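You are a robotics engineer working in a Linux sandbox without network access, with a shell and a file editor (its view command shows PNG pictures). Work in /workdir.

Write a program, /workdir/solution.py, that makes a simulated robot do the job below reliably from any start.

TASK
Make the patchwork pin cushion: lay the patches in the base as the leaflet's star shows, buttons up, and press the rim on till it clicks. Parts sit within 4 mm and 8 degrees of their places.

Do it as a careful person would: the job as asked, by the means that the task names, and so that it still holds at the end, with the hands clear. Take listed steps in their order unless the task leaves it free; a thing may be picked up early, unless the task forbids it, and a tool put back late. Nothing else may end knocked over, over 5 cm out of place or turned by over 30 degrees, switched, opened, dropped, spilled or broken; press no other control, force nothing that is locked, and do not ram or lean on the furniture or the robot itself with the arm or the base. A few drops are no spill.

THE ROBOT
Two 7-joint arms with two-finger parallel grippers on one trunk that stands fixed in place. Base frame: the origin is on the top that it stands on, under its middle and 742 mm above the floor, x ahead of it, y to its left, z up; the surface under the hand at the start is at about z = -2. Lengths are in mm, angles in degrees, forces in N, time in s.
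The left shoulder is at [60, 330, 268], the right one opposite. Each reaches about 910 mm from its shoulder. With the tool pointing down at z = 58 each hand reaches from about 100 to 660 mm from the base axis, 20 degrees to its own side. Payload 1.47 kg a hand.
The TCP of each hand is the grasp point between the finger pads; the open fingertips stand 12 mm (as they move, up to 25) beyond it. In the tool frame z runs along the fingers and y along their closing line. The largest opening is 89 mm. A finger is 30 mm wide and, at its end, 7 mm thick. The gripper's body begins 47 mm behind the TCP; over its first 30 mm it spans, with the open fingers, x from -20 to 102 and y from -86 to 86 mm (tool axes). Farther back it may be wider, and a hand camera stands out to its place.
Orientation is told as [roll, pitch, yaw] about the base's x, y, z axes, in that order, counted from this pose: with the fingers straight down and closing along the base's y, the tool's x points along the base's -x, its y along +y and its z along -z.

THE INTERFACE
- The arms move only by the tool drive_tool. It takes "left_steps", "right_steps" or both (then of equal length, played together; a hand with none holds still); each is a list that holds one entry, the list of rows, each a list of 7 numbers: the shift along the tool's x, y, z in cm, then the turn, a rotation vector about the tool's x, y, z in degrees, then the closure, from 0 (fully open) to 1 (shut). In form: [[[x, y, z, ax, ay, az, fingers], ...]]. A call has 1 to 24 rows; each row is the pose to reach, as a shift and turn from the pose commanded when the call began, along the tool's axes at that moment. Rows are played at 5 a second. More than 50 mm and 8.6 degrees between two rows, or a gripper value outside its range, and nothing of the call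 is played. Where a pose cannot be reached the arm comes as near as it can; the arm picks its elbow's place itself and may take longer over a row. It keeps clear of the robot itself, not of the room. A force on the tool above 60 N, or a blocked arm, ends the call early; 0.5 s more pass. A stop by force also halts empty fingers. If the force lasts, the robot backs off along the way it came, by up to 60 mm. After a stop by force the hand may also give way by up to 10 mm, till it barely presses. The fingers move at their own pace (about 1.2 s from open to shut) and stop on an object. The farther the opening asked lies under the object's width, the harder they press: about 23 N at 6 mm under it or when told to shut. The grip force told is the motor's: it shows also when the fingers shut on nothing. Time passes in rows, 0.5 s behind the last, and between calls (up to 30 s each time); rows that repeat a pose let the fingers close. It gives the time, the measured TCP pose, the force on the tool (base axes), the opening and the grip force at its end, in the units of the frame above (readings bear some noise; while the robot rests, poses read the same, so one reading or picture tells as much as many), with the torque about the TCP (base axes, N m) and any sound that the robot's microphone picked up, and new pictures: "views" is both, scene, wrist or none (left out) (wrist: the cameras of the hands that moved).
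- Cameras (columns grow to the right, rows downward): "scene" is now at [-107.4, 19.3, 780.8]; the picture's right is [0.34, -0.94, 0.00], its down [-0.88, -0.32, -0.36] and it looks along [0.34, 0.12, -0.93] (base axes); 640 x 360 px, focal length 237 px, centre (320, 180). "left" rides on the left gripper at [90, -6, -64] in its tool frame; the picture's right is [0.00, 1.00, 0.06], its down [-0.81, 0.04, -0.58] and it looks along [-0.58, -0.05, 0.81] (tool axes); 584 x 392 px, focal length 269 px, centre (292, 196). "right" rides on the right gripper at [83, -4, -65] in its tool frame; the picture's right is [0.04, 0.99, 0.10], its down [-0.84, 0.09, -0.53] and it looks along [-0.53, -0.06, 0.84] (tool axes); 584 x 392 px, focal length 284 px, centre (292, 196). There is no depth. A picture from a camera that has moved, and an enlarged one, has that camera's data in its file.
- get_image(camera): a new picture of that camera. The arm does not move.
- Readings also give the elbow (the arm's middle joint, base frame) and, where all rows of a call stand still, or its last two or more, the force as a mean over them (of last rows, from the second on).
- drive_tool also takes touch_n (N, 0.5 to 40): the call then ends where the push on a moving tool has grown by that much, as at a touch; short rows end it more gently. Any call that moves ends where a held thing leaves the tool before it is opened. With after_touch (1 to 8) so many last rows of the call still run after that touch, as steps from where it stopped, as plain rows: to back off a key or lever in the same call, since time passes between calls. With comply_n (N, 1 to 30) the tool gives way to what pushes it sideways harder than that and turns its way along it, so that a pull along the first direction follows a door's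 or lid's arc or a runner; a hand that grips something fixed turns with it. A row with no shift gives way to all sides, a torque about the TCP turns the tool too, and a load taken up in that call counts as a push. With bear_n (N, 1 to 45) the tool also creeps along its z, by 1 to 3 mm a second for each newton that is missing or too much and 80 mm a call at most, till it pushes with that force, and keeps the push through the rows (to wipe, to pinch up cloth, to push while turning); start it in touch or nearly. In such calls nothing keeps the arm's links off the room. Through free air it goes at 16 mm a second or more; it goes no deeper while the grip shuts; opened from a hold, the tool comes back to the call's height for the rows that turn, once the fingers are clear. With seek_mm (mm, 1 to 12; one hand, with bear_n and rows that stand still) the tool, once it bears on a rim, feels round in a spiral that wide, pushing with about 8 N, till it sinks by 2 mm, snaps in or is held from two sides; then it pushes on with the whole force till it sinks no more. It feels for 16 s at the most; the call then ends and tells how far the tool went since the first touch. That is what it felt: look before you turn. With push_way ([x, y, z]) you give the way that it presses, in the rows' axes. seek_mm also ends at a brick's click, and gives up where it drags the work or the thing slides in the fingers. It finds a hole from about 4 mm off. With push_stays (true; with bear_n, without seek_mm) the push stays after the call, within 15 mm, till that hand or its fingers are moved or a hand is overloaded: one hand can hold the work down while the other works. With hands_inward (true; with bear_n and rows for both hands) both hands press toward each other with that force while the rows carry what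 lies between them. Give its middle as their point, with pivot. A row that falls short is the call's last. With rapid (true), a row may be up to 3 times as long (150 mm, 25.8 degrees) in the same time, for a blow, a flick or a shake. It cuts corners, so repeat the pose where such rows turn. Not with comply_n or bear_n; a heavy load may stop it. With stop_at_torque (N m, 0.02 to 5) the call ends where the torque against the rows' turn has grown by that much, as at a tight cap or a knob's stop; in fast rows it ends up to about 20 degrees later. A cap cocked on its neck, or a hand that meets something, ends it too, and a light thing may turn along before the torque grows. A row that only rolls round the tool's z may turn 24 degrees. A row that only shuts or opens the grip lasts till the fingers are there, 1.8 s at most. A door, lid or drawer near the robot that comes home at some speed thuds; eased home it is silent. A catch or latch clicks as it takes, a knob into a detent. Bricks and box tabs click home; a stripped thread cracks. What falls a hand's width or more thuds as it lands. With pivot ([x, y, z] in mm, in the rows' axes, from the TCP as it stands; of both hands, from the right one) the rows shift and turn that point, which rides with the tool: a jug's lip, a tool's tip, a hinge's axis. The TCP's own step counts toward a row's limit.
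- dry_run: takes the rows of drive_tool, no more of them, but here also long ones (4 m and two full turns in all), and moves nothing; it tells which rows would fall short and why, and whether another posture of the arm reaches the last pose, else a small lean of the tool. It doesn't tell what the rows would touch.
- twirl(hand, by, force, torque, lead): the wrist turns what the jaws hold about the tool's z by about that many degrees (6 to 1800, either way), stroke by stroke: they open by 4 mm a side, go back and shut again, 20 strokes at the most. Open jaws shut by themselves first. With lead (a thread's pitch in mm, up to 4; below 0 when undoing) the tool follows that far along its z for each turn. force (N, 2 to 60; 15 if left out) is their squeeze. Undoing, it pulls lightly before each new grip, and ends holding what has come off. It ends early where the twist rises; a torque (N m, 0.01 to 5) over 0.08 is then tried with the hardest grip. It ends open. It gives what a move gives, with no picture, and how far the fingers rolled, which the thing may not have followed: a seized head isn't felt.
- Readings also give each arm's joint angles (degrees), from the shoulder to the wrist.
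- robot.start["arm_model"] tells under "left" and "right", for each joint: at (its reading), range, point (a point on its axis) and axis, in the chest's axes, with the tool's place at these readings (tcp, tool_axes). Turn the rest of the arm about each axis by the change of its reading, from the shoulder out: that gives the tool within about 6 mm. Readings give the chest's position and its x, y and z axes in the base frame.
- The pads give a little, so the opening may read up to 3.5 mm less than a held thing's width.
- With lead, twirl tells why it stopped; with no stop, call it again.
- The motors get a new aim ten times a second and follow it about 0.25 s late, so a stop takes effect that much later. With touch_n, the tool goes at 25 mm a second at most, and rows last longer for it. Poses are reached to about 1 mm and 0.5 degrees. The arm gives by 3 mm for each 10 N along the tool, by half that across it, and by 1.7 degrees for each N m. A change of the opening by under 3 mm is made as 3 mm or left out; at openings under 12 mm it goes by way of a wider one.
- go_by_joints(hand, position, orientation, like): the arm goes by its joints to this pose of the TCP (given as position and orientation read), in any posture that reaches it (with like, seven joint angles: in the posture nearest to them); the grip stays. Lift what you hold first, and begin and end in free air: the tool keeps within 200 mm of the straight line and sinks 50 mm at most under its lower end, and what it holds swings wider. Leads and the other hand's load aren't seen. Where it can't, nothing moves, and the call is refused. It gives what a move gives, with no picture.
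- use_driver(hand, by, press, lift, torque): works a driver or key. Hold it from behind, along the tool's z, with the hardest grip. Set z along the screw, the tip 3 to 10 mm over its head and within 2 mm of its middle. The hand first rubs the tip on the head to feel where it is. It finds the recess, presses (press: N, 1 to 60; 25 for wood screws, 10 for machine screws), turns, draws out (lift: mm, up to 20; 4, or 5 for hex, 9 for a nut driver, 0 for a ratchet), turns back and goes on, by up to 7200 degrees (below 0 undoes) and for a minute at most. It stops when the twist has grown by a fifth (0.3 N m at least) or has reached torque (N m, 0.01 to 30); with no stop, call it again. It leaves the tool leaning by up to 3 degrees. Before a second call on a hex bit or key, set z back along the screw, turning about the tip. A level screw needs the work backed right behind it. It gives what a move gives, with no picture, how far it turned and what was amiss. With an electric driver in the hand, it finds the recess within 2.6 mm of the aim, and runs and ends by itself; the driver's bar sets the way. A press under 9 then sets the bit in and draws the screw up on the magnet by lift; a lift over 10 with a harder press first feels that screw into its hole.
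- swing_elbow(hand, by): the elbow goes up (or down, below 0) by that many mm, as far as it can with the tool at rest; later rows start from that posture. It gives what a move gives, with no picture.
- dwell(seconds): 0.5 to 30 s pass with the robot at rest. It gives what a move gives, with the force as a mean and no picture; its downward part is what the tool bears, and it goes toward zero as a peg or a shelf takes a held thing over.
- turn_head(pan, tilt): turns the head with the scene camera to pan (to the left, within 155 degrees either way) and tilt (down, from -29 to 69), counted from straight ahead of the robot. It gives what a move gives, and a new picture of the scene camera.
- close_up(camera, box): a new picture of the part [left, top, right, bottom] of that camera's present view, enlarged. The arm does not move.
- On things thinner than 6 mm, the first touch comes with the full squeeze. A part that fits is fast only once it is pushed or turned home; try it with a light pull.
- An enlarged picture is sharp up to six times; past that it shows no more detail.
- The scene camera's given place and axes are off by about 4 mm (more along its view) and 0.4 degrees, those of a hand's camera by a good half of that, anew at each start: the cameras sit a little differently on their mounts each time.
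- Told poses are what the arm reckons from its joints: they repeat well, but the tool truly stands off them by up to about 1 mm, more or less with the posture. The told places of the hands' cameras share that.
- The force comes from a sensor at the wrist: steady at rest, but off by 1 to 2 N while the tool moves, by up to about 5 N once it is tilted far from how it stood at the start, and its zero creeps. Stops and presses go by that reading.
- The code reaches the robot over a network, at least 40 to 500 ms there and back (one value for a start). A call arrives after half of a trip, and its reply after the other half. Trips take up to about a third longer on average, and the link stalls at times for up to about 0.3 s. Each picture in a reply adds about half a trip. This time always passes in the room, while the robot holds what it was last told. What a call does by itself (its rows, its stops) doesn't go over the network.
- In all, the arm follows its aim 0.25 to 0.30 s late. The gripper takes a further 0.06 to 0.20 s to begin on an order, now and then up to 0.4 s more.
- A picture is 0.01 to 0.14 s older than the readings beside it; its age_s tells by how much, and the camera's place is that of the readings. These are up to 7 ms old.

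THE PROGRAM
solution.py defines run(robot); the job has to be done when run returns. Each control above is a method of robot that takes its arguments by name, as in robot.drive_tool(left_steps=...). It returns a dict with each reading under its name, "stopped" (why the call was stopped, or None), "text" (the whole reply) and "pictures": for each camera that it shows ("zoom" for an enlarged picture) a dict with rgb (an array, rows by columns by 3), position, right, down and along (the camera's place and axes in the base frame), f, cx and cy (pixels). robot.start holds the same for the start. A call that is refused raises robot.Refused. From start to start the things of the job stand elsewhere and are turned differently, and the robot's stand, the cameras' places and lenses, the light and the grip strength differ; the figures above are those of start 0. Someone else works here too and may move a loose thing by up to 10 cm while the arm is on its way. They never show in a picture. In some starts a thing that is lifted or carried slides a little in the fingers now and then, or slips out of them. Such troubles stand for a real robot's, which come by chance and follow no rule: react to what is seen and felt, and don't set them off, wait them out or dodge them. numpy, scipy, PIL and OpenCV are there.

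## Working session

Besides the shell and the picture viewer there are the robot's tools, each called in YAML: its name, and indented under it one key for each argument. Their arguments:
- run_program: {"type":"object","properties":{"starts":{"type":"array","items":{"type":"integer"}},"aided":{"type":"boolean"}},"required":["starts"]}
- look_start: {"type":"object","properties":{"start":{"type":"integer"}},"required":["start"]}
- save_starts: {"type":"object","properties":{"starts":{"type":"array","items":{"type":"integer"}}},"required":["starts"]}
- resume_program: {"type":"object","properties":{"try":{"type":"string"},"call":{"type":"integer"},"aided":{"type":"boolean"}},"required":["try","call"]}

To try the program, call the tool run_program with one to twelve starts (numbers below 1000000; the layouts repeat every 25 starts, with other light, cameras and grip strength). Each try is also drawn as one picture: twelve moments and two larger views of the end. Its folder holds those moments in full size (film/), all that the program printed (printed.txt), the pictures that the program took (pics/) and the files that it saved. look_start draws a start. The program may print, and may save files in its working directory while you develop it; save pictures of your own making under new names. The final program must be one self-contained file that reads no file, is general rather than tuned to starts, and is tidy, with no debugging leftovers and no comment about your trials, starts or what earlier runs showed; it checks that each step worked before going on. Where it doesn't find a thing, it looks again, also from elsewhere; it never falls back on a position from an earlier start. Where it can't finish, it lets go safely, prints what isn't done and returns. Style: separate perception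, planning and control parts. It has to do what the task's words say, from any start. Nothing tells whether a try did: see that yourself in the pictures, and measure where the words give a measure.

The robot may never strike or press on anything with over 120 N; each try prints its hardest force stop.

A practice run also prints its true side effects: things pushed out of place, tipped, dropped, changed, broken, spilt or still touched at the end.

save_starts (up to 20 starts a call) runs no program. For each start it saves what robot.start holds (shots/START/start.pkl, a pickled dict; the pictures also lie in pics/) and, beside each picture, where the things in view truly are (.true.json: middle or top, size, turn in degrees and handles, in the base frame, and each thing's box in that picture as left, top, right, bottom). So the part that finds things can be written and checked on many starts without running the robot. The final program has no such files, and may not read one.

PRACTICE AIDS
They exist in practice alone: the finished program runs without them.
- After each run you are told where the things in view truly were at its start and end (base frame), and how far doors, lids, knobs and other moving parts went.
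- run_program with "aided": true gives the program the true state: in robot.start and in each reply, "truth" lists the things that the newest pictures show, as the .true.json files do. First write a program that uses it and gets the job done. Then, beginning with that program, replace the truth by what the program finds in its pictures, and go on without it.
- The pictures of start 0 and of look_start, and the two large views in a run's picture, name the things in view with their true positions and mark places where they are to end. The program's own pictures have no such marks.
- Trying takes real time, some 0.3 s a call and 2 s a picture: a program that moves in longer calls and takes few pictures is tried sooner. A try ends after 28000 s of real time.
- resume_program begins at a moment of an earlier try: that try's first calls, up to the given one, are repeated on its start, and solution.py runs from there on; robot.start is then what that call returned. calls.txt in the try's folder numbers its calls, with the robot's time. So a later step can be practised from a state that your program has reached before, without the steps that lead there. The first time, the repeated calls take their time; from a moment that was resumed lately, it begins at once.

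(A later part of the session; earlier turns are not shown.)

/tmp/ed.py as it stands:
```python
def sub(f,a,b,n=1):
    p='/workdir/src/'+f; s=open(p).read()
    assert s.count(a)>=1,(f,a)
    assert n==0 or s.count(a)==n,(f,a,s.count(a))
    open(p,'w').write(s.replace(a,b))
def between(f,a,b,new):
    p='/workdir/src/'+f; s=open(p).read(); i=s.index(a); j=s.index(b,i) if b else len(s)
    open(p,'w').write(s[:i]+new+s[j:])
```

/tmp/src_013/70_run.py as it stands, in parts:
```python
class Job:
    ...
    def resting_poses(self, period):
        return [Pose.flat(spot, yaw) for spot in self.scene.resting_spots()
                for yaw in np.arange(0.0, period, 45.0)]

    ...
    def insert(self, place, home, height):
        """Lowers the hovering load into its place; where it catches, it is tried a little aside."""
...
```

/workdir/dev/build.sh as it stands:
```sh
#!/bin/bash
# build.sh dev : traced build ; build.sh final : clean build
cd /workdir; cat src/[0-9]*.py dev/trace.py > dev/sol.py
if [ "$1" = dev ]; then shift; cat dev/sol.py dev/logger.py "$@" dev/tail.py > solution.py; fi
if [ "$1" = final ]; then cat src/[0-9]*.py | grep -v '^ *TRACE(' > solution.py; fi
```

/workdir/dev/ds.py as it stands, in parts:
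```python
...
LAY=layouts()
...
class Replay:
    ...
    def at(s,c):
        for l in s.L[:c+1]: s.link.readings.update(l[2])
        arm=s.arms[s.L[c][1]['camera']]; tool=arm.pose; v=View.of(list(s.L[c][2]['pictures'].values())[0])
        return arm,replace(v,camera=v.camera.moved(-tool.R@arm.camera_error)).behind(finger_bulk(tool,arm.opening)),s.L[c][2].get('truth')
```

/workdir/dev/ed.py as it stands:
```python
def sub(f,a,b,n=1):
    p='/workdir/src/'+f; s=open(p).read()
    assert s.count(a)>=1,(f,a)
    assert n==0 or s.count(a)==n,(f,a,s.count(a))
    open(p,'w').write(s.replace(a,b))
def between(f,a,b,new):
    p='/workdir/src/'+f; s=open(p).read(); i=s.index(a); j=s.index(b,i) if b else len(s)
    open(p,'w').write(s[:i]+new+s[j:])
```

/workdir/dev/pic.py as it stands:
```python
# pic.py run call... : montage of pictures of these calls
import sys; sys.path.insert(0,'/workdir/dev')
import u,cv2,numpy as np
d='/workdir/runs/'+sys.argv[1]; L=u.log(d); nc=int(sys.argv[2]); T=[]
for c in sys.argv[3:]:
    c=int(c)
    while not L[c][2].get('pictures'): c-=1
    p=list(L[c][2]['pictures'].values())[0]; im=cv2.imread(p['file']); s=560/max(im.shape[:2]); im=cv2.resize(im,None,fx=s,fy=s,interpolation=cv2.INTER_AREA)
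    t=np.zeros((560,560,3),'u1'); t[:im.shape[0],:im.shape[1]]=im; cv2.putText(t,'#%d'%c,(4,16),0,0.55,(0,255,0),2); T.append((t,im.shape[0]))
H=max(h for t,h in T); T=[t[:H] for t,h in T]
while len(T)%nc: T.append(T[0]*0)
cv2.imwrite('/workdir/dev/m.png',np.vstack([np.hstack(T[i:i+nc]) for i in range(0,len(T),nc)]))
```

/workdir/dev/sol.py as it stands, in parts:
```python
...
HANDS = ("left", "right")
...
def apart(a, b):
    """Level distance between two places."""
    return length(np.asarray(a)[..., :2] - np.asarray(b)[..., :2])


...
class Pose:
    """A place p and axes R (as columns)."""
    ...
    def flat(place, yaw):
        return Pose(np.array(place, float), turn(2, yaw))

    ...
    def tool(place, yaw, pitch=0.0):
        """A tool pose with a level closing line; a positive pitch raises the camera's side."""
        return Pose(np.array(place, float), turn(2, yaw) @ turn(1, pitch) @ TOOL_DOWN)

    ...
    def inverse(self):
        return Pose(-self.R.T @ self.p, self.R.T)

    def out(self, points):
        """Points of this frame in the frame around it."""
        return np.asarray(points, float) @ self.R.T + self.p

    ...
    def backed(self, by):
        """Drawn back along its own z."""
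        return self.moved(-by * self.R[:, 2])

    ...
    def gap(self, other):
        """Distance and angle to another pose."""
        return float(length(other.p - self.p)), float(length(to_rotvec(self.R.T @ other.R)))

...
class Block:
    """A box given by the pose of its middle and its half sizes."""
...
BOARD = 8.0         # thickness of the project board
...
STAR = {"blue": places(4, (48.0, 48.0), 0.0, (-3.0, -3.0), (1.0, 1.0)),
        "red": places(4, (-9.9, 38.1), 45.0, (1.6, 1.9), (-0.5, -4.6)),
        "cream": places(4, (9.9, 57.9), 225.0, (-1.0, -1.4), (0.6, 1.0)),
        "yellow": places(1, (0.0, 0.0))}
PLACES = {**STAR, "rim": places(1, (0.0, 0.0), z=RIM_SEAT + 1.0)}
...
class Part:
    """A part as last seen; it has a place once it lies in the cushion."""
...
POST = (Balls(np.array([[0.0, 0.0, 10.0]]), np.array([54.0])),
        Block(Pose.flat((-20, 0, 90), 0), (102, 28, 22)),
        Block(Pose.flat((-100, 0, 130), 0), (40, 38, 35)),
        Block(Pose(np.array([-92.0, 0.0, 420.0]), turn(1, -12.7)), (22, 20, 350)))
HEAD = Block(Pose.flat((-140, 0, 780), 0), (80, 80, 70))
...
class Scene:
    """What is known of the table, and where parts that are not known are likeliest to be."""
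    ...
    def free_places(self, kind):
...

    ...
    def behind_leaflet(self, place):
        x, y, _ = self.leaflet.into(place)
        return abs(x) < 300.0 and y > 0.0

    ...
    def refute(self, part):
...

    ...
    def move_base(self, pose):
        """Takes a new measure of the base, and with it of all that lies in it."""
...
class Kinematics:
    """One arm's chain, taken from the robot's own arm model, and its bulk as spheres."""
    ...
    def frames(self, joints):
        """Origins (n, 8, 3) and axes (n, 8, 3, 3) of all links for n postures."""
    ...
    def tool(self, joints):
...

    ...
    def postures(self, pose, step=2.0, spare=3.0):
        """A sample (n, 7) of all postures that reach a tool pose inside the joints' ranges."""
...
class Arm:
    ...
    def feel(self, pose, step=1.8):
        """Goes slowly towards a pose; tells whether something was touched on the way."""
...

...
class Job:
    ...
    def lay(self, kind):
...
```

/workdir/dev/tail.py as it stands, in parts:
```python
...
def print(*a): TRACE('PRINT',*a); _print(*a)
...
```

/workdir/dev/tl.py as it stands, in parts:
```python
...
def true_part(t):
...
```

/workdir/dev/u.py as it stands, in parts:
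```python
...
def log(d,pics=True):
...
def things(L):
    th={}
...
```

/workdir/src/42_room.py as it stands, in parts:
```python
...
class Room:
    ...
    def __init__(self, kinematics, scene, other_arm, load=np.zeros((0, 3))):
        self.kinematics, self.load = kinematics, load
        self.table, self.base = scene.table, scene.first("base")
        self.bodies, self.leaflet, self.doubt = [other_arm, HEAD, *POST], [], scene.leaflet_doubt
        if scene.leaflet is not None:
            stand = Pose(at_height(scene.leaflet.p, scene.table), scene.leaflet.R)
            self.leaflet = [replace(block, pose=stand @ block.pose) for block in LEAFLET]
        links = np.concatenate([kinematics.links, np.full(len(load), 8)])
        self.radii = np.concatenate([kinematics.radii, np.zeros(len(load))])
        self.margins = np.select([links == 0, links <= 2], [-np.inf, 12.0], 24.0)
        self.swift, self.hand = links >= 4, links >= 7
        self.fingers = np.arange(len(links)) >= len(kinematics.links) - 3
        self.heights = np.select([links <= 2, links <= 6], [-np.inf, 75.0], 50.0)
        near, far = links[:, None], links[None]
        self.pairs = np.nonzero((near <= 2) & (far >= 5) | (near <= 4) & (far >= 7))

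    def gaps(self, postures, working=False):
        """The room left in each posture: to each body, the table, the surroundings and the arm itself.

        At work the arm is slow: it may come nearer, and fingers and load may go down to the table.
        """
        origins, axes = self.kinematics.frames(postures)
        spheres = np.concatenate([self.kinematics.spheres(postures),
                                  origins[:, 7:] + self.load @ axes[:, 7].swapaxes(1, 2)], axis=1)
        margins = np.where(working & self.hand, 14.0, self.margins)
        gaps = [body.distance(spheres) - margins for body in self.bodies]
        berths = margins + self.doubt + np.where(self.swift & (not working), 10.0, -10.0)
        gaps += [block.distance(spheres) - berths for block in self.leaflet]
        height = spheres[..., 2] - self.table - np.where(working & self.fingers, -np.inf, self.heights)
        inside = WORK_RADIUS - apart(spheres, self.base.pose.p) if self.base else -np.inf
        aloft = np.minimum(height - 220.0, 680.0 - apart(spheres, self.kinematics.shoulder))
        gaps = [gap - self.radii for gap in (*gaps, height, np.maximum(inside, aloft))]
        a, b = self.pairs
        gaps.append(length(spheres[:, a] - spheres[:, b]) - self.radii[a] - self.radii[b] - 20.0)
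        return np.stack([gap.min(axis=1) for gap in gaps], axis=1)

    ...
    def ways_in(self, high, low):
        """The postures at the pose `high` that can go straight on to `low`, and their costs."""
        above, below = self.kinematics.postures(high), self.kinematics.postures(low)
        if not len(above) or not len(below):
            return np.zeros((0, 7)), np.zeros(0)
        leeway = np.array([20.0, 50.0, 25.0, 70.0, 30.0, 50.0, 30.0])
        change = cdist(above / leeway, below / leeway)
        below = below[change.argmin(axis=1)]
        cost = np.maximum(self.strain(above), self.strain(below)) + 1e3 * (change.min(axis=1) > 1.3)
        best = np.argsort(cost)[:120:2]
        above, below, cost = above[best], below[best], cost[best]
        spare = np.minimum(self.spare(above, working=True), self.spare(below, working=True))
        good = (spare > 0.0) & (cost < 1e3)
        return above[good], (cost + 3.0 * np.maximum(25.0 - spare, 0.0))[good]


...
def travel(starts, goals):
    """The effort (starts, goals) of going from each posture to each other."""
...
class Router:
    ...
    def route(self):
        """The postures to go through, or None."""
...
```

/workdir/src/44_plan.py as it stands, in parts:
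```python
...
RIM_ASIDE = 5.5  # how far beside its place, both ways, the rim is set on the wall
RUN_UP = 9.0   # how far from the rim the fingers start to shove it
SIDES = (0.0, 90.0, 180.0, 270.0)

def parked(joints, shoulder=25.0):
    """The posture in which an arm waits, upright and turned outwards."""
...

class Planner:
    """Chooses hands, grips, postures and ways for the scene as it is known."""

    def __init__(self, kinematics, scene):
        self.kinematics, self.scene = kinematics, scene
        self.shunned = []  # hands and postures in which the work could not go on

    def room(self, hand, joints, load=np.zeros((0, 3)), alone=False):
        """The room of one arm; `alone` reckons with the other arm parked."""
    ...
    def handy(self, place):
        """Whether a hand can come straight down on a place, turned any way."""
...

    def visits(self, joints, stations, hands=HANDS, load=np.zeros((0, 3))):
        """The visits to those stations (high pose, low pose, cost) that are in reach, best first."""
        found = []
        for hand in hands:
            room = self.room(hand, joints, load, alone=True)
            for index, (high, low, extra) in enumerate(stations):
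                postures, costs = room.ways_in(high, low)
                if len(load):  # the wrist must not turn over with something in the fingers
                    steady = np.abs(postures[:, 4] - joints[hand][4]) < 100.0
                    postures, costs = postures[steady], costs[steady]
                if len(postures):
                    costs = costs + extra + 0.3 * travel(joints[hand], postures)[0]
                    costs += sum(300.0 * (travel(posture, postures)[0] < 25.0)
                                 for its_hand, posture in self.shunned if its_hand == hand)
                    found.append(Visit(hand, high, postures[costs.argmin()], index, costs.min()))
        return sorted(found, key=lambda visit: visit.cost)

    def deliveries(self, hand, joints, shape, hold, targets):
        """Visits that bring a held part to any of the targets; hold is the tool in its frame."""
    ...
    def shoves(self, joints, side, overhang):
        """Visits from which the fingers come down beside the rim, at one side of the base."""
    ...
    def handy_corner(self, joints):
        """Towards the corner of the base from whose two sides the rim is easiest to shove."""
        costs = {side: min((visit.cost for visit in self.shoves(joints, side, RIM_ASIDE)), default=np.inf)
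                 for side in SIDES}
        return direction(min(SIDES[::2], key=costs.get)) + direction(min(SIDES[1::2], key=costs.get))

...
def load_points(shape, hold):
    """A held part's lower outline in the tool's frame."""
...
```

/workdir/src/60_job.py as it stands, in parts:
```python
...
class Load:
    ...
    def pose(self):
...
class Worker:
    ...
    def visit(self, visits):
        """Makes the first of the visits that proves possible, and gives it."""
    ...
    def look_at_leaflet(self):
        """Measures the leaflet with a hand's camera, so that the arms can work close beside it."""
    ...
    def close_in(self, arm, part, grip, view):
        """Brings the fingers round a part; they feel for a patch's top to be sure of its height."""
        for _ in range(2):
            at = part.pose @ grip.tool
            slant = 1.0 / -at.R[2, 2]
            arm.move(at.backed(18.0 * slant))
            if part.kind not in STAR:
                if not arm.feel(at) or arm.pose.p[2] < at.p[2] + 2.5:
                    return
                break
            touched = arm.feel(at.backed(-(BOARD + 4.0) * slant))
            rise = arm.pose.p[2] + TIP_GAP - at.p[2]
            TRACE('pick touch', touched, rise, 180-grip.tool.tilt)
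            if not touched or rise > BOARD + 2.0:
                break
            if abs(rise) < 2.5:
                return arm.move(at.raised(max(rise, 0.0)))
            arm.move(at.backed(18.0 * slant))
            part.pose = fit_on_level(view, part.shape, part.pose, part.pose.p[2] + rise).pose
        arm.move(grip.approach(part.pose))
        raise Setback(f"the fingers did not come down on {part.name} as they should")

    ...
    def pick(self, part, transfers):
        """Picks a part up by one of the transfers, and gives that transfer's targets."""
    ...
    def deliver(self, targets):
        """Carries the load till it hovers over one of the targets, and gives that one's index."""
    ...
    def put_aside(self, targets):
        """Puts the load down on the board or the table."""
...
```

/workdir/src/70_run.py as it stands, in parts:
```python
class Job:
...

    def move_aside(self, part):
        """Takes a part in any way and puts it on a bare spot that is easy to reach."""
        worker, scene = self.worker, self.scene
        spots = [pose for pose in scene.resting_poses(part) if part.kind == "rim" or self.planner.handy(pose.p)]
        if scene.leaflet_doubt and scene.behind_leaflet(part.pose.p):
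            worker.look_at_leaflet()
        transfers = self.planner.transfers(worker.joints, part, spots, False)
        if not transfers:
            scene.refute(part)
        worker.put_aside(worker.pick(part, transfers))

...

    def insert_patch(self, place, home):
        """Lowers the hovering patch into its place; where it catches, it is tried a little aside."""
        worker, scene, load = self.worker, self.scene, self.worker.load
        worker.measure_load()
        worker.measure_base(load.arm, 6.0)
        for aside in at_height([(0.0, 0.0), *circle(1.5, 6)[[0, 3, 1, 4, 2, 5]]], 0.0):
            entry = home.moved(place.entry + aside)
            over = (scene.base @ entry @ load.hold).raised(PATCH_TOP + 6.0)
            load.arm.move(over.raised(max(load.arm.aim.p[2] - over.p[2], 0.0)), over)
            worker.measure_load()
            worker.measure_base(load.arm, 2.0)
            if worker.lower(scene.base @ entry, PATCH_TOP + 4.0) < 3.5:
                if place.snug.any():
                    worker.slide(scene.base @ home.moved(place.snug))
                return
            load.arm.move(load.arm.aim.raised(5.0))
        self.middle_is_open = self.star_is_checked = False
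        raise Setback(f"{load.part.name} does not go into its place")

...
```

```bash
cd /workdir && cat > /tmp/e.py <<'EOF'
import sys; sys.path.insert(0,'dev')
from ed import *
sub('42_room.py','''        spare = np.minimum(self.spare(above, working=True), self.spare(below, working=True))
        good = (spare > 0.0) & (cost < 1e3)
        return above[good], (cost + 3.0 * np.maximum(25.0 - spare, 0.0))[good]
''','''        gaps = np.minimum(self.gaps(above, working=True), self.gaps(below, working=True))
        spare, from_itself = gaps.min(axis=1), gaps[:, -1]
        good = (spare > 0.0) & (cost < 1e3)
        cost += 3.0 * np.maximum(25.0 - spare, 0.0) + 20.0 * np.maximum(13.0 - from_itself, 0.0)
        return above[good], cost[good]
''')
sub('44_plan.py','''                    costs += sum(300.0 * (travel(posture, postures)[0] < 25.0)
                                 for its_hand, posture in self.shunned if its_hand == hand)
''','''                    costs += self.reluctance(hand, high, postures)
''')
sub('44_plan.py','''    def visits(self, joints''','''    def reluctance(self, hand, pose, postures):
        """The added costs of postures at a pose for being like the shunned ones."""
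        costs = np.zeros(len(postures))
        for shunned in (posture for its_hand, posture in self.shunned if its_hand == hand):
            shift, swing = self.kinematics[hand].tool(shunned).gap(pose)
            costs += 200.0 * (travel(shunned, postures)[0] < 25.0) + 120.0 * (shift < 130.0 and swing < 10.0)
        return costs

    def visits(self, joints''')
sub('60_job.py','''            touched = arm.feel(at.backed(-(BOARD + 4.0) * slant))
''','''            try:
                touched = arm.feel(at.backed(-(BOARD + 4.0) * slant))
            except Shortfall:
                if abs(arm.pose.p[2] - at.p[2]) < 2.0:
                    return
                raise
''')
between('70_run.py','    def move_aside(self','    def insert_patch','''    def ways_aside(self, part):
        """The transfers that take a part in any way and put it on a bare spot in easy reach."""
        worker, scene = self.worker, self.scene
        if scene.leaflet_doubt and scene.behind_leaflet(part.pose.p):
            worker.look_at_leaflet()
        spots = [pose for pose in scene.resting_poses(part) if part.kind == "rim" or self.planner.handy(pose.p)]
        return self.planner.transfers(worker.joints, part, spots, False)

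    def fetch(self, part):
        """Brings a part over a free place; gives that place and how the part is turned there.

        A patch that cannot well be taken in a way fit for that is first moved to a handier spot.
        """
        worker, base, free = self.worker, self.scene.base, self.scene.free_places(part.kind)
        homes = [base @ place.home for place in free]
        transfers = self.planner.transfers(worker.joints, part, homes, True)
        if part.kind in STAR and least_cost(transfers) > AWKWARD:
            detours = self.ways_aside(part)
            if least_cost(detours) + REGRIP < least_cost(transfers):
                worker.put_aside(worker.pick(part, detours))
            transfers = self.planner.transfers(worker.joints, part, homes, True)
        if not transfers:
            self.scene.refute(part)
        targets = worker.pick(part, transfers)
        index = worker.deliver(targets)
        return free[index * len(free) // len(targets)], base.inverse() @ targets[index]

''')
sub('44_plan.py','''class Planner:''','''def least_cost(choices):
    return min((choice.cost for choice in choices), default=np.inf)


class Planner:''')
sub('44_plan.py','''        costs = {side: min((visit.cost for visit in self.shoves(joints, side, RIM_ASIDE)), default=np.inf)
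                 for side in SIDES}
''','''        costs = {side: least_cost(self.shoves(joints, side, RIM_ASIDE)) for side in SIDES}
''')
sub('44_plan.py','''SIDES = (0.0''','''AWKWARD = 400.0  # the cost of a transfer from which on a new grip is weighed against it
REGRIP = 100.0  # the cost of that new grip
SIDES = (0.0''')
EOF
python3 /tmp/e.py; dev/build.sh
cat > dev/plan_all.py <<'EOF'
import sys,time; sys.path.insert(0,'/workdir/dev')
from ds import *
from multiprocessing import Pool
np.set_printoptions(precision=0)
L=u.log('/workdir/runs/039_start124',False)
LAY[24].append([t for t in L[373][2]['truth'] if 'three' in t['name'] and t['centre'][0]>700][0])
K={h:Kinematics(L[0][2]['arm_model'][h],L[0][2]['chest position']) for h in HANDS}
def one(n):
    TT=[true_part(t) for t in LAY[n] if 'yaw' in t]; T=dict(TT); out=[]
    sc=Scene(); sc.leaflet=T['leaflet']; sc.parts=[Part('base',T['base'])]; sc.move_base(T['base'])
    sc.vacated=[Part('blue',p) for k,p in TT if k=='sq' and p.p[2]>sc.table+4][:3]
    pl=Planner(K,sc); J={h:parked(np.zeros(7)) for h in HANDS}
    for k,p in TT:
        if k not in('sq','tr','rim'): continue
        part=Part({'sq':'blue','tr':'cream','rim':'rim'}[k],p); sc.leaflet_doubt=10.
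        homes=[sc.base@x.home for x in PLACES[part.kind]]
        a=pl.transfers(J,part,homes,True); b=[]
        if least_cost(a)>AWKWARD and k!='rim':
            if sc.behind_leaflet(p.p): sc.leaflet_doubt=0.
            b=pl.transfers(J,part,[q for q in sc.resting_poses(part) if pl.handy(q.p)],False)
        def s(t):
            if not t: return '-'
            t=t[0]; room=pl.room(t.pick.hand,J); Q=K[t.pick.hand].postures(p@t.grip.tool); q=Q[travel(Q,t.pick.posture).argmin()]
            return '%s p%d c%d self%d'%(t.pick.hand[0],round(180-t.grip.tool.tilt),t.cost,room.gaps(q[None],True)[0,-1]+20)
        t=b if least_cost(b)+REGRIP<least_cost(a) else a; note=''
        if t:
            t=t[0]; h=t.pick.hand; t0=time.time(); r1=pl.route(h,J,t.pick.posture); J2={**J,h:t.pick.posture}
            e=pl.deliveries(h,J2,part.shape,t.grip.tool,t.targets)[0]; r2=pl.route(h,J2,e.posture,load_points(part.shape,t.grip.tool))
            if r1 is None or r2 is None or time.time()-t0>4: note='ROUTE %s %s %.1f'%(r1 and len(r1),r2 and len(r2),time.time()-t0)
        if note or least_cost(a)>AWKWARD: out.append(f'{n} {k} {p.p[:2]} {s(a)} | {s(b)} {"L"*sc.behind_leaflet(p.p)} {note}')
    return out
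if __name__=='__main__':
    for o in Pool(2).imap(one,[int(a) for a in sys.argv[1:]] or range(25)):
        for l in o: print(l,flush=True)
EOF
sed -i 's/"L"\*sc.behind_leaflet(p.p)/"L"*int(sc.behind_leaflet(p.p))/' dev/plan_all.py; time OMP_NUM_THREADS=1 python3 dev/plan_all.py
```

```text
2 tr [921. 299.] - | l p52 c322 self197  
3 sq [  70. -204.] r p12 c407 self31 | l p42 c274 self157  
3 tr [ -42. -215.] l p30 c289 self168 | -  ROUTE None None 8.1
4 sq [180. 359.] l p12 c416 self30 | l p42 c244 self37  
4 tr [ 193. -335.] r p30 c495 self27 | r p42 c244 self45  
5 sq [ 109. -218.] r p12 c441 self29 | l p42 c280 self198  
6 sq [919. 184.] - | l p52 c354 self199  
8 sq [165. 364.] - | l p52 c364 self29  
8 sq [  33. -214.] r p12 c618 self24 | r p52 c444 self28  
8 tr [166. 294.] - | l p52 c388 self30  
8 tr [ 125. -223.] r p12 c515 self30 | l p52 c312 self199  
9 sq [900. 314.] - | l p42 c243 self204  
10 sq [  -1. -224.] r p12 c577 self25 | r p52 c360 self33  
10 tr [ 101. -235.] - | r p52 c582 self21  
11 sq [ 906. -355.] - | r p42 c211 self204  
11 tr [ 884. -186.] - | r p42 c210 self203  
13 sq [890. 205.] - | l p42 c187 self203  
17 tr [176. 368.] l p12 c568 self29 | l p52 c284 self40  
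17 tr [   1. -228.] r p12 c804 self24 | r p52 c602 self34  ROUTE 3 7 4.2multiprocessing.pool.RemoteTraceback: 
"""
Traceback (most recent call last):
  File "/workdir/dev/plan_all.py", line 10, in one
    sc=Scene(); sc.leaflet=T['leaflet']; sc.parts=[Part('base',T['base'])]; sc.move_base(T['base'])
                           ~^^^^^^^^^^^
KeyError: 'leaflet'
"""

The above exception was the direct cause of the following exception:

Traceback (most recent call last):
  File "/workdir/dev/plan_all.py", line 33, in <module>
    for o in Pool(2).imap(one,[int(a) for a in sys.argv[1:]] or range(25)):
             ~~~~~~~~~~~~^^^^^^^^^^^^^^^^^^^^^^^^^^^^^^^^^^^^^^^^^^^^^^^^^
KeyError: 'leaflet'

real	1m45.197s
user	3m27.338s
sys	0m0.763s
```

```bash
cd /workdir && cat > /tmp/a.py <<'EOF'
import sys,time; sys.path.insert(0,'/workdir/dev')
from plan_all import *
LAY[24].pop()
for d in glob.glob('/workdir/runs/028*')+glob.glob('/workdir/runs/039*'):
    n=int(d.split('start')[1])%25
    for t in u.things(u.log(d,False)[:24]):
        if not any(k['name']==t['name'] and apart(k['centre'],t['centre'])<10 for k in LAY[n]): LAY[n].append(t)
pickle.dump(LAY,open('/tmp/lay.pkl','wb'))
print({n:sum('patch' in t['name'] for t in LAY[n]) for n in LAY})
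n=3
TT=[true_part(t) for t in LAY[n] if 'yaw' in t]; T=dict(TT)
sc=Scene(); sc.leaflet=T['leaflet']; sc.parts=[Part('base',T['base'])]; sc.move_base(T['base'])
pl=Planner(K,sc); J={h:parked(np.zeros(7)) for h in HANDS}
p=[p for k,p in TT if p.p[0]<0][0]
for t in pl.transfers(J,Part('cream',p),[sc.base@x.home for x in PLACES['cream']],True):
    r=pl.route(t.pick.hand,J,t.pick.posture)
    print(t.pick.hand,t.cost,t.pick.posture,t.pick.pose.yaw,pl.room(t.pick.hand,J).gaps(t.pick.posture[None]),r and len(r))
    print(K[t.pick.hand].frames(t.pick.posture)[0][0,4:].ravel())
EOF
python3 /tmp/a.py;  OMP_NUM_THREADS=1 python3 dev/plan_all.py 18 19 20 21 22 23 24
```

```text
{0: 13, 1: 13, 2: 13, 3: 13, 4: 13, 5: 13, 6: 13, 7: 13, 8: 13, 9: 13, 10: 13, 11: 13, 12: 13, 13: 13, 14: 13, 15: 13, 16: 13, 17: 13, 18: 13, 19: 13, 20: 13, 21: 13, 22: 13, 23: 13, 24: 12}
left 289.2724882711925 [ 66.  58.  73.  95. -76.  96. 142.] 169.0 [[ -5. 240. 134.  97.  73.   4. 411. 416.  33.   2. 128.]] None
[ 119.   76.  412. -145. -147.  352. -145. -147.  352.  -84. -207.  109.]
left 325.2453006874209 [  0. -72.  97. 109.  50.  59.  57.] 154.0 [[  0. 227. 122.  82.  54.   4. 485. 542.  33.  11. 154.]] 6
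[-221.  278.  352. -196.  -69.  302. -196.  -69.  302.  -81. -196.  109.]
right 340.7505749147055 [-129.  -78.  -74.  151.  -52.  111. -143.] 169.0 [[172. 284. 134.  97.  73.   7. 330. 364.  33.   2.  42.]] 3
[ 199.  -79.  346. -145. -148.  353. -145. -148.  353.  -84. -207.  108.]
right 515.0475685119534 [-107.   47. -110.  154.   29.   80.  136.] 154.0 [[325. 280. 122.  82.  54.  78. 491. 562.  33.  25.  49.]] 3
[ -45. -510.  480. -172. -210.  350. -172. -210.  350.  -81. -196.  109.]
18 sq [  15. -206.] r p30 c448 self26 | l p42 c303 self150  
20 tr [ 111. -229.] - | r p52 c358 self31  
22 tr [ 137. -239.] - | r p42 c314 self31  
24 tr [ 161. -338.] - | -  
24 tr [762. 121.] - | r p52 c414 self208 L 
```

```bash
cd /workdir && cat > /tmp/e.py <<'EOF'
import sys; sys.path.insert(0,'dev')
from ed import *
sub('42_room.py','''- self.radii[a] - self.radii[b] - 20.0)''','''- self.radii[a] - self.radii[b]
                    - (14.0 if working else 22.0))''')
sub('42_room.py','20.0 * np.maximum(13.0 - from_itself, 0.0)','18.0 * np.maximum(19.0 - from_itself, 0.0)')
sub('42_room.py','''        self.bodies, self.leaflet, self.doubt = [other_arm, HEAD, *POST], [], scene.leaflet_doubt
''','''        beyond_post = Block(Pose.flat((-400.0, -1.2 * kinematics.shoulder[1], 400.0), 0), (310, 380, 600))
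        self.bodies = [other_arm, HEAD, *POST, beyond_post]
        self.leaflet, self.doubt = [], scene.leaflet_doubt
''')
EOF
python3 /tmp/e.py; dev/build.sh; sed -i 's/\[0,-1\]+20/[0,-1]+14/' dev/plan_all.py; OMP_NUM_THREADS=1 python3 dev/plan_all.py
```

```text
2 tr [921. 299.] - | l p52 c322 self197  
3 tr [ -42. -215.] r p30 c340 self36 | -  ROUTE 3 4 5.5
4 tr [ 193. -335.] r p30 c466 self27 | r p42 c244 self45  
5 sq [ 109. -218.] r p12 c416 self29 | l p42 c280 self198  
6 sq [919. 184.] - | l p52 c354 self199  
8 sq [165. 364.] l p12 c692 self18 | l p52 c338 self29  
8 sq [  33. -214.] r p12 c583 self24 | r p52 c435 self28  
8 tr [166. 294.] l p12 c656 self19 | l p52 c367 self30  
8 tr [ 125. -223.] r p12 c488 self27 | l p52 c312 self199  
9 sq [900. 314.] - | l p42 c243 self204  
10 sq [  -1. -224.] r p12 c544 self25 | r p52 c360 self33  
10 tr [ 101. -235.] - | r p52 c541 self21  
11 sq [ 906. -355.] - | r p42 c211 self204  
11 tr [ 884. -186.] - | r p42 c210 self203  
13 sq [890. 205.] - | l p42 c187 self203  
17 tr [176. 368.] l p12 c542 self29 | l p52 c284 self40  
17 tr [   1. -228.] r p12 c769 self24 | r p52 c602 self34  ROUTE 4 7 5.3
18 sq [  15. -206.] r p30 c417 self26 | l p42 c303 self150  
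20 tr [ 111. -229.] r p12 c819 self14 | r p52 c355 self31  
22 tr [ 137. -239.] r p12 c721 self18 | l p52 c319 self203  
24 tr [ 161. -338.] - | r p52 c609 self18  
24 tr [762. 121.] - | r p52 c414 self208 L 
```

```bash
cd /workdir && grep -n "does not go" runs/039_start104/trace.txt; grep -B62 -A22 -m1 "does not go" runs/039_start104/trace.txt | grep -v plainly | cut -c1-150 | sed 's/ v[01]\...//'
```

```text
204:#325 492s PRINT Setback: a cream patch does not go into its place
#235 378s gripped 12.2 1.3 <218.3 191.9 0.3 y141.4 t0.0>
#239 383s load fit<299.1 -4.7 68.4 y56.5 t0.1> s0.53 <0.1 -0.6 -0.0 y1.0 t0.0>
#240 383s base fit<296.9 55.3 0.2 y10.7 t0.0> s0.77 <0.0 0.5 -0.1 y0.1 t0.0>
#242 386s load fit<298.9 -2.1 29.8 y55.5 t0.1> s0.55 <-0.1 -0.3 -0.0 y-0.1 t0.0>
#243 386s base fit<296.9 55.5 0.3 y10.7 t0.0> s0.74 <0.1 0.2 0.0 y0.0 t0.0>
#245 391s lower <0.3 0.0 -0.3 y-0.2 t0.1> [ 0.2 -0.2  0. ]
#246 392s slid <0.1 -0.1 0.9 y0.3 t0.1> [0.3 0.5 0.5]
#249 395s base fit<297.0 55.5 0.1 y10.6 t0.0> s0.69 <0.0 -0.0 -0.1 y-0.1 t0.0>
#249 395s laid cream fit<296.7 -4.0 10.1 y55.2 t0.0> s0.60 <-1.3 0.6 -0.0 y-0.4 t0.0> 100
#251 399s levels fit<443.5 140.1 -7.9 y149.7 t0.0> s0.42 fit<438.5 142.5 0.1 y149.6 t0.0> s0.61 v1.00
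#251 399s inspect cream <436.0 137.1 3.0 y149.2 t0.0> fit<438.5 142.5 0.1 y149.6 t0.0> s0.61
#253 404s pick touch True 0.2 0.0
#255 407s gripped 12.2 0.5 <438.6 142.6 0.1 y149.6 t0.0>
#259 414s load fit<238.2 54.4 68.2 y-33.7 t0.1> s0.54 <0.5 0.1 -0.0 y0.6 t0.0>
#260 414s base fit<297.4 55.7 -0.2 y10.7 t0.0> s0.76 <0.4 0.1 -0.3 y0.0 t0.0>
#262 416s load fit<240.7 54.1 30.1 y-33.7 t0.1> s0.57 <0.4 0.2 -0.0 y0.5 t0.0>
#263 416s base fit<297.3 55.6 0.0 y10.6 t0.0> s0.75 <-0.1 -0.1 0.2 y-0.0 t0.0>
#265 422s lower <-0.2 0.5 -0.6 y0.1 t0.1> [ 0.6 -0.6  0.4]
#266 423s slid <0.7 0.1 0.5 y0.1 t0.1> [ 2.1 -0.3 -0.2]
#269 426s base fit<297.0 55.3 0.3 y10.6 t0.0> s0.68 <-0.4 -0.2 0.3 y-0.1 t0.0>
#269 426s laid cream fit<238.0 54.4 10.3 y-33.2 t0.0> s0.59 <-0.2 -0.2 -0.0 y1.3 t0.0> 100
#273 434s levels fit<194.6 -342.8 -7.7 y-95.3 t0.0> s0.52 fit<193.0 -342.0 0.3 y-95.2 t0.0> s0.43 v1.00
#273 434s inspect cream <192.8 -342.4 3.0 y-95.9 t0.0> fit<194.6 -342.8 -7.7 y-95.3 t0.0> s0.52
#275 440s pick touch True 0.2 30.0
#277 443s gripped 11.9 1.1 <194.7 -342.8 -7.7 y-95.3 t0.0>
#282 451s load fit<297.1 113.5 68.2 y-125.2 t0.1> s0.53 <-0.1 0.8 -0.0 y-0.8 t0.0>
#283 451s base fit<297.3 55.2 1.2 y10.7 t0.0> s0.74 <0.3 -0.1 0.9 y0.1 t0.0>
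#285 453s load fit<297.3 117.7 35.4 y-124.6 t9.9> s0.59 <-5.0 -1.8 4.3 y-0.3 t9.8>
#286 453s base fit<297.1 55.2 0.7 y10.7 t0.0> s0.75 <-0.2 -0.0 -0.5 y-0.0 t0.0>
#288 457s lower <-1.0 0.1 11.8 y-0.1 t0.2> [0.5 1.2 1.3]
#291 460s load fit<298.6 117.2 30.1 y-124.9 t18.0> s0.59 <-5.4 -0.9 0.1 y-0.6 t18.1>
#292 460s base fit<297.4 55.1 0.5 y10.7 t0.0> s0.75 <0.3 -0.1 -0.2 y0.0 t0.0>
#294 463s lower <-0.5 -0.8 19.9 y0.1 t0.4> [0.9 0.7 1.6]
#297 466s load fit<294.6 114.0 30.6 y-125.3 t0.4> s0.51 <-2.9 -1.5 0.0 y-1.1 t0.0>
#298 466s base fit<297.3 55.3 0.8 y10.7 t0.0> s0.70 <-0.1 0.1 0.2 y-0.0 t0.0>
#300 468s lower <1.1 0.5 15.6 y0.1 t0.3> [ 0.2 -0.1  0. ]
#303 471s load fit<296.3 114.2 31.0 y-124.6 t0.2> s0.51 <-0.9 -0.4 0.0 y-0.4 t0.0>
#304 471s base fit<297.4 55.1 -0.1 y10.7 t0.0> s0.72 <0.1 -0.2 -0.9 y-0.0 t0.0>
#306 474s lower <0.2 0.2 17.3 y-0.2 t0.3> [ 0.  -0.8  1.1]
#309 476s load fit<296.0 113.8 30.1 y-122.7 t0.3> s0.54 <-2.9 -0.9 0.0 y1.3 t0.0>
#310 476s base fit<297.5 55.3 0.0 y10.7 t0.0> s0.71 <0.1 0.2 0.1 y-0.0 t0.0>
#312 480s lower <-0.6 -0.5 14.7 y0.2 t0.1> [ 0.3 -0.2  0.1]
#315 482s load fit<294.5 113.1 29.6 y-124.3 t0.1> s0.52 <-0.2 -0.1 0.0 y-0.2 t0.0>
#316 482s base fit<297.7 55.4 0.2 y10.7 t0.0> s0.64 <0.2 0.1 0.2 y-0.0 t0.0>
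#318 485s lower <0.5 0.2 14.6 y0.0 t0.1> [ 0.  -0.3  0.2]
#321 488s load fit<296.4 113.5 29.5 y-122.4 t0.1> s0.48 <-1.5 -2.0 0.0 y1.9 t0.0>
#322 488s base fit<297.7 55.3 -0.0 y10.7 t0.0> s0.68 <0.0 -0.1 -0.2 y0.0 t0.0>
#324 491s lower <-0.1 -0.0 16.8 y0.2 t0.1> [ 0.5 -0.1  0. ]
#325 492s PRINT Setback: a cream patch does not go into its place
#328 495s PRINT Setback: a cream patch slipped out of the fingers
#331 500s base fit<296.9 55.2 -0.3 y10.7 t0.0> s0.74 <-0.8 0.1 -0.3 y-0.0 t0.0>
#331 500s laid cream fit<237.5 54.4 9.7 y-33.4 t0.0> s0.70 <-0.7 -0.2 -0.0 y0.9 t0.0> 100
#331 500s laid cream fit<296.6 -4.5 9.7 y54.6 t0.0> s0.66 <-1.6 0.5 -0.0 y-1.1 t0.0> 100
#331 500s laid cream fit<355.5 54.7 9.7 y144.6 t0.0> s0.64 <-0.7 1.3 0.0 y-1.1 t0.0> 100
#331 500s laid blue fit<336.0 112.8 9.7 y10.2 t0.0> s0.63 <1.0 1.4 0.0 y-0.5 t0.0> 100
#331 500s laid red fit<312.4 25.0 9.7 y-126.6 t0.0> s0.53 <-3.7 -4.1 -0.0 y-2.3 t0.0> 88
#331 500s laid red fit<279.4 84.9 9.7 y56.1 t0.0> s0.58 <-5.3 -2.7 0.0 y0.5 t0.0> 52
#331 500s laid blue fit<354.1 16.5 9.7 y100.9 t0.0> s0.62 <0.6 1.0 -0.0 y0.3 t0.0> 100
#331 500s laid blue fit<239.7 93.1 9.7 y101.0 t0.0> s0.64 <-0.2 1.3 0.0 y0.3 t0.0> 100
#331 500s laid red fit<265.7 37.6 9.7 y145.1 t0.0> s0.62 <-4.0 -1.8 -0.0 y-0.6 t0.0> 88
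#331 500s laid red fit<329.1 72.8 9.7 y-35.1 t0.0> s0.62 <-3.3 -1.3 0.0 y-0.7 t0.0> 88
#331 500s laid blue fit<258.4 -1.9 9.7 y-169.2 t0.0> s0.67 <0.4 1.0 -0.0 y0.1 t0.0> 100
#333 502s look_out [290.  90.  15.] 39 ['cream']
#335 505s look_out [350. 210.  15.] 37 ['cream']
#337 509s look_out [260.   0.  15.] 40 ['cream']
#349 516s survey <619.5 182.3 -9.9 y-83.4 t0.0> <621.2 182.7 -11.6 y-83.4 t0.0> []
#352 541s levels fit<298.0 115.0 9.7 y-117.6 t0.0> s0.43
#352 541s inspect cream <304.3 103.6 -2.3 y-115.7 t0.0> fit<298.0 115.0 9.7 y-117.6 t0.0> s0.43
#352 541s PRINT Setback: a cream patch is not where it was seen
#354 544s look_out [290.  90.  15.] 40 ['cream']
```

```bash
cd /workdir && cat > /tmp/held.py <<'EOF'
# held.py RUN from to : truth of the patch nearest to the moving hand
import sys,glob; sys.path.insert(0,'/workdir/dev')
import u,numpy as np
L=u.log(glob.glob('/workdir/runs/'+sys.argv[1]+'*')[0],False); R={}
for i,(n,kw,r) in enumerate(L[:int(sys.argv[3])+1]):
    R.update(r)
    if i<int(sys.argv[2]) or n=='close_up': continue
    h=kw.get('hand') or ('left' if 'left_steps' in kw else 'right'); p=np.array(R[h+'_position'])
    t=min([t for t in R['truth'] if 'patch' in t['name']],key=lambda t:np.linalg.norm(p-[0,0,30]-t['centre']))
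    print(i,n[:5],h[0],p.round(),np.round(R[h+'_orientation']),'o',R[h+'_opening'],'g',R[h+'_grip_force'],np.array(t['centre']).astype(int),'y',t['yaw'],'t',t.get('tilt'),(r.get('stopped') or '')[28:60],r.get('heard') or '')
EOF
python3 /tmp/held.py 039_start104 275 330; python3 dev/pic.py 039_start104 3 282 285 291 297 309 352
```

```text
275 drive r [ 195. -345.   36.] [ -0.  30. -80.] o 22.4 g 0.0 [ 193 -341    1] y -140.0 t 0 d): the force on the tool change 
276 drive r [ 196. -346.   37.] [ -0.  30. -80.] o 22.4 g 0.0 [ 193 -341    1] y -140.0 t 0  
277 drive r [ 195. -346.   37.] [  0.  30. -80.] o 11.9 g 1.1 [ 192 -341    1] y -141.0 t 1  
278 drive r [ 194. -346.   50.] [  0.  30. -80.] o 11.6 g 0.5 [ 191 -341   14] y -141.0 t 2  
279 drive r [ 202. -386.  104.] [  0.  30. -80.] o 11.6 g 0.8 [ 199 -380   69] y -141.0 t 2  
280 go_by r [ 313. -126.  106.] [-16. -22.  87.] o 11.6 g 0.8 [324 -95  80] y 11.0 t 57  
281 go_by r [295. 111. 113.] [   0.   30. -109.] o 11.6 g 0.7 [293 109  76] y -171.0 t 3  
284 drive r [294. 110.  76.] [   0.   30. -108.] o 11.6 g 0.1 [292 108  39] y -170.0 t 3  
287 drive r [294. 111.  69.] [   1.   20. -108.] o 11.6 g 0.4 [290 102  32] y -170.0 t 13  
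288 drive r [295. 112.  64.] [   1.   20. -108.] o 11.9 g 0.5 [289 102  27] y -172.0 t 26 ): the force on the tool changed 
289 drive r [294. 111.  68.] [   1.   20. -108.] o 11.6 g 0.3 [288 102  31] y -171.0 t 22  
290 drive r [295. 111.  71.] [   1.   20. -108.] o 11.6 g 0.7 [290 102  34] y -171.0 t 22  
293 drive r [290.  95.  67.] [   0.   38. -106.] o 11.9 g 0.7 [288  99  31] y -168.0 t 9  
294 drive r [290.  95.  67.] [   0.   38. -106.] o 11.6 g 0.5 [288  99  31] y -167.0 t 12 ): the force on the tool changed 
295 drive r [289.  94.  71.] [   1.   38. -106.] o 11.6 g 0.4 [288  99  35] y -165.0 t 8  
296 drive r [287.  93.  67.] [   1.   38. -106.] o 11.6 g 0.0 [290  99  26] y -163.0 t 35  
299 drive r [287.  89.  65.] [   1.   38. -105.] o 11.6 g 0.1 [290  99  26] y -163.0 t 35  
300 drive r [287.  90.  63.] [   1.   38. -105.] o 11.6 g 0.0 [289 100  26] y -163.0 t 34 ): the force on the tool changed 
301 drive r [287.  90.  68.] [   1.   38. -105.] o 11.6 g 0.1 [289 100  26] y -163.0 t 34  
302 drive r [289.  92.  68.] [   1.   38. -105.] o 11.6 g 0.0 [289 100  26] y -163.0 t 34  
305 drive r [290.  91.  65.] [   0.   38. -105.] o 11.6 g 0.0 [289 100  26] y -163.0 t 33  
306 drive r [289.  91.  64.] [   0.   38. -105.] o 11.6 g 0.1 [290 100  27] y -162.0 t 29 ): the force on the tool changed 
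307 drive r [290.  91.  69.] [   0.   38. -105.] o 11.6 g 0.0 [290 100  26] y -162.0 t 33  
308 drive r [288.  88.  67.] [   0.   38. -104.] o 11.6 g 0.1 [290 100  26] y -162.0 t 33  
311 drive r [287.  86.  65.] [   1.   38. -106.] o 11.6 g 0.0 [283  90  19] y 10.0 t 0  
312 drive r [287.  87.  61.] [   1.   38. -106.] o 11.6 g 0.1 [283  89  19] y 10.0 t 1 ): the force on the tool changed 
313 drive r [287.  85.  66.] [   1.   38. -106.] o 11.6 g 0.1 [290 100  26] y -162.0 t 34  
314 drive r [286.  88.  66.] [   1.   38. -106.] o 11.6 g 0.1 [290 100  26] y -162.0 t 34  
317 drive r [287.  88.  65.] [   1.   38. -106.] o 11.6 g 0.0 [290 100  26] y -162.0 t 34  
318 drive r [287.  88.  62.] [   1.   38. -106.] o 11.6 g 0.0 [283  89  19] y 10.0 t 0 ): the force on the tool changed 
319 drive r [287.  88.  66.] [   1.   38. -106.] o 11.6 g 0.1 [290 100  26] y -161.0 t 33  
320 drive r [289.  86.  66.] [   1.   38. -106.] o 11.6 g 0.0 [290 100  26] y -161.0 t 33  
323 drive r [288.  83.  65.] [   1.   38. -107.] o 11.6 g 0.2 [283  89  19] y 10.0 t 0  
324 drive r [289.  84.  63.] [   1.   38. -107.] o 11.6 g 0.0 [283  89  19] y 10.0 t 2 ): the force on the tool changed 
325 drive r [289.  83.  68.] [   1.   38. -107.] o 11.6 g 0.0 [290 100  26] y -162.0 t 34  
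326 drive r [289.  84.  68.] [   1.   38. -107.] o 7.1 g 0.1 [290 100  26] y -162.0 t 34  
327 drive r [289.  84.  68.] [   1.   38. -107.] o 7.1 g 0.1 [290 100  26] y -162.0 t 34  
328 drive r [289.  84.  68.] [   1.   38. -107.] o 23.1 g 0.1 [290 100  26] y -162.0 t 34  
329 drive r [289.  83. 107.] [   1.   38. -108.] o 23.1 g 0.1 [290 100  26] y -162.0 t 34  
330 go_by r [303.   7. 181.] [  0.  20. -90.] o 23.1 g 0.1 [300   0  19] y 10.0 t 0  
```

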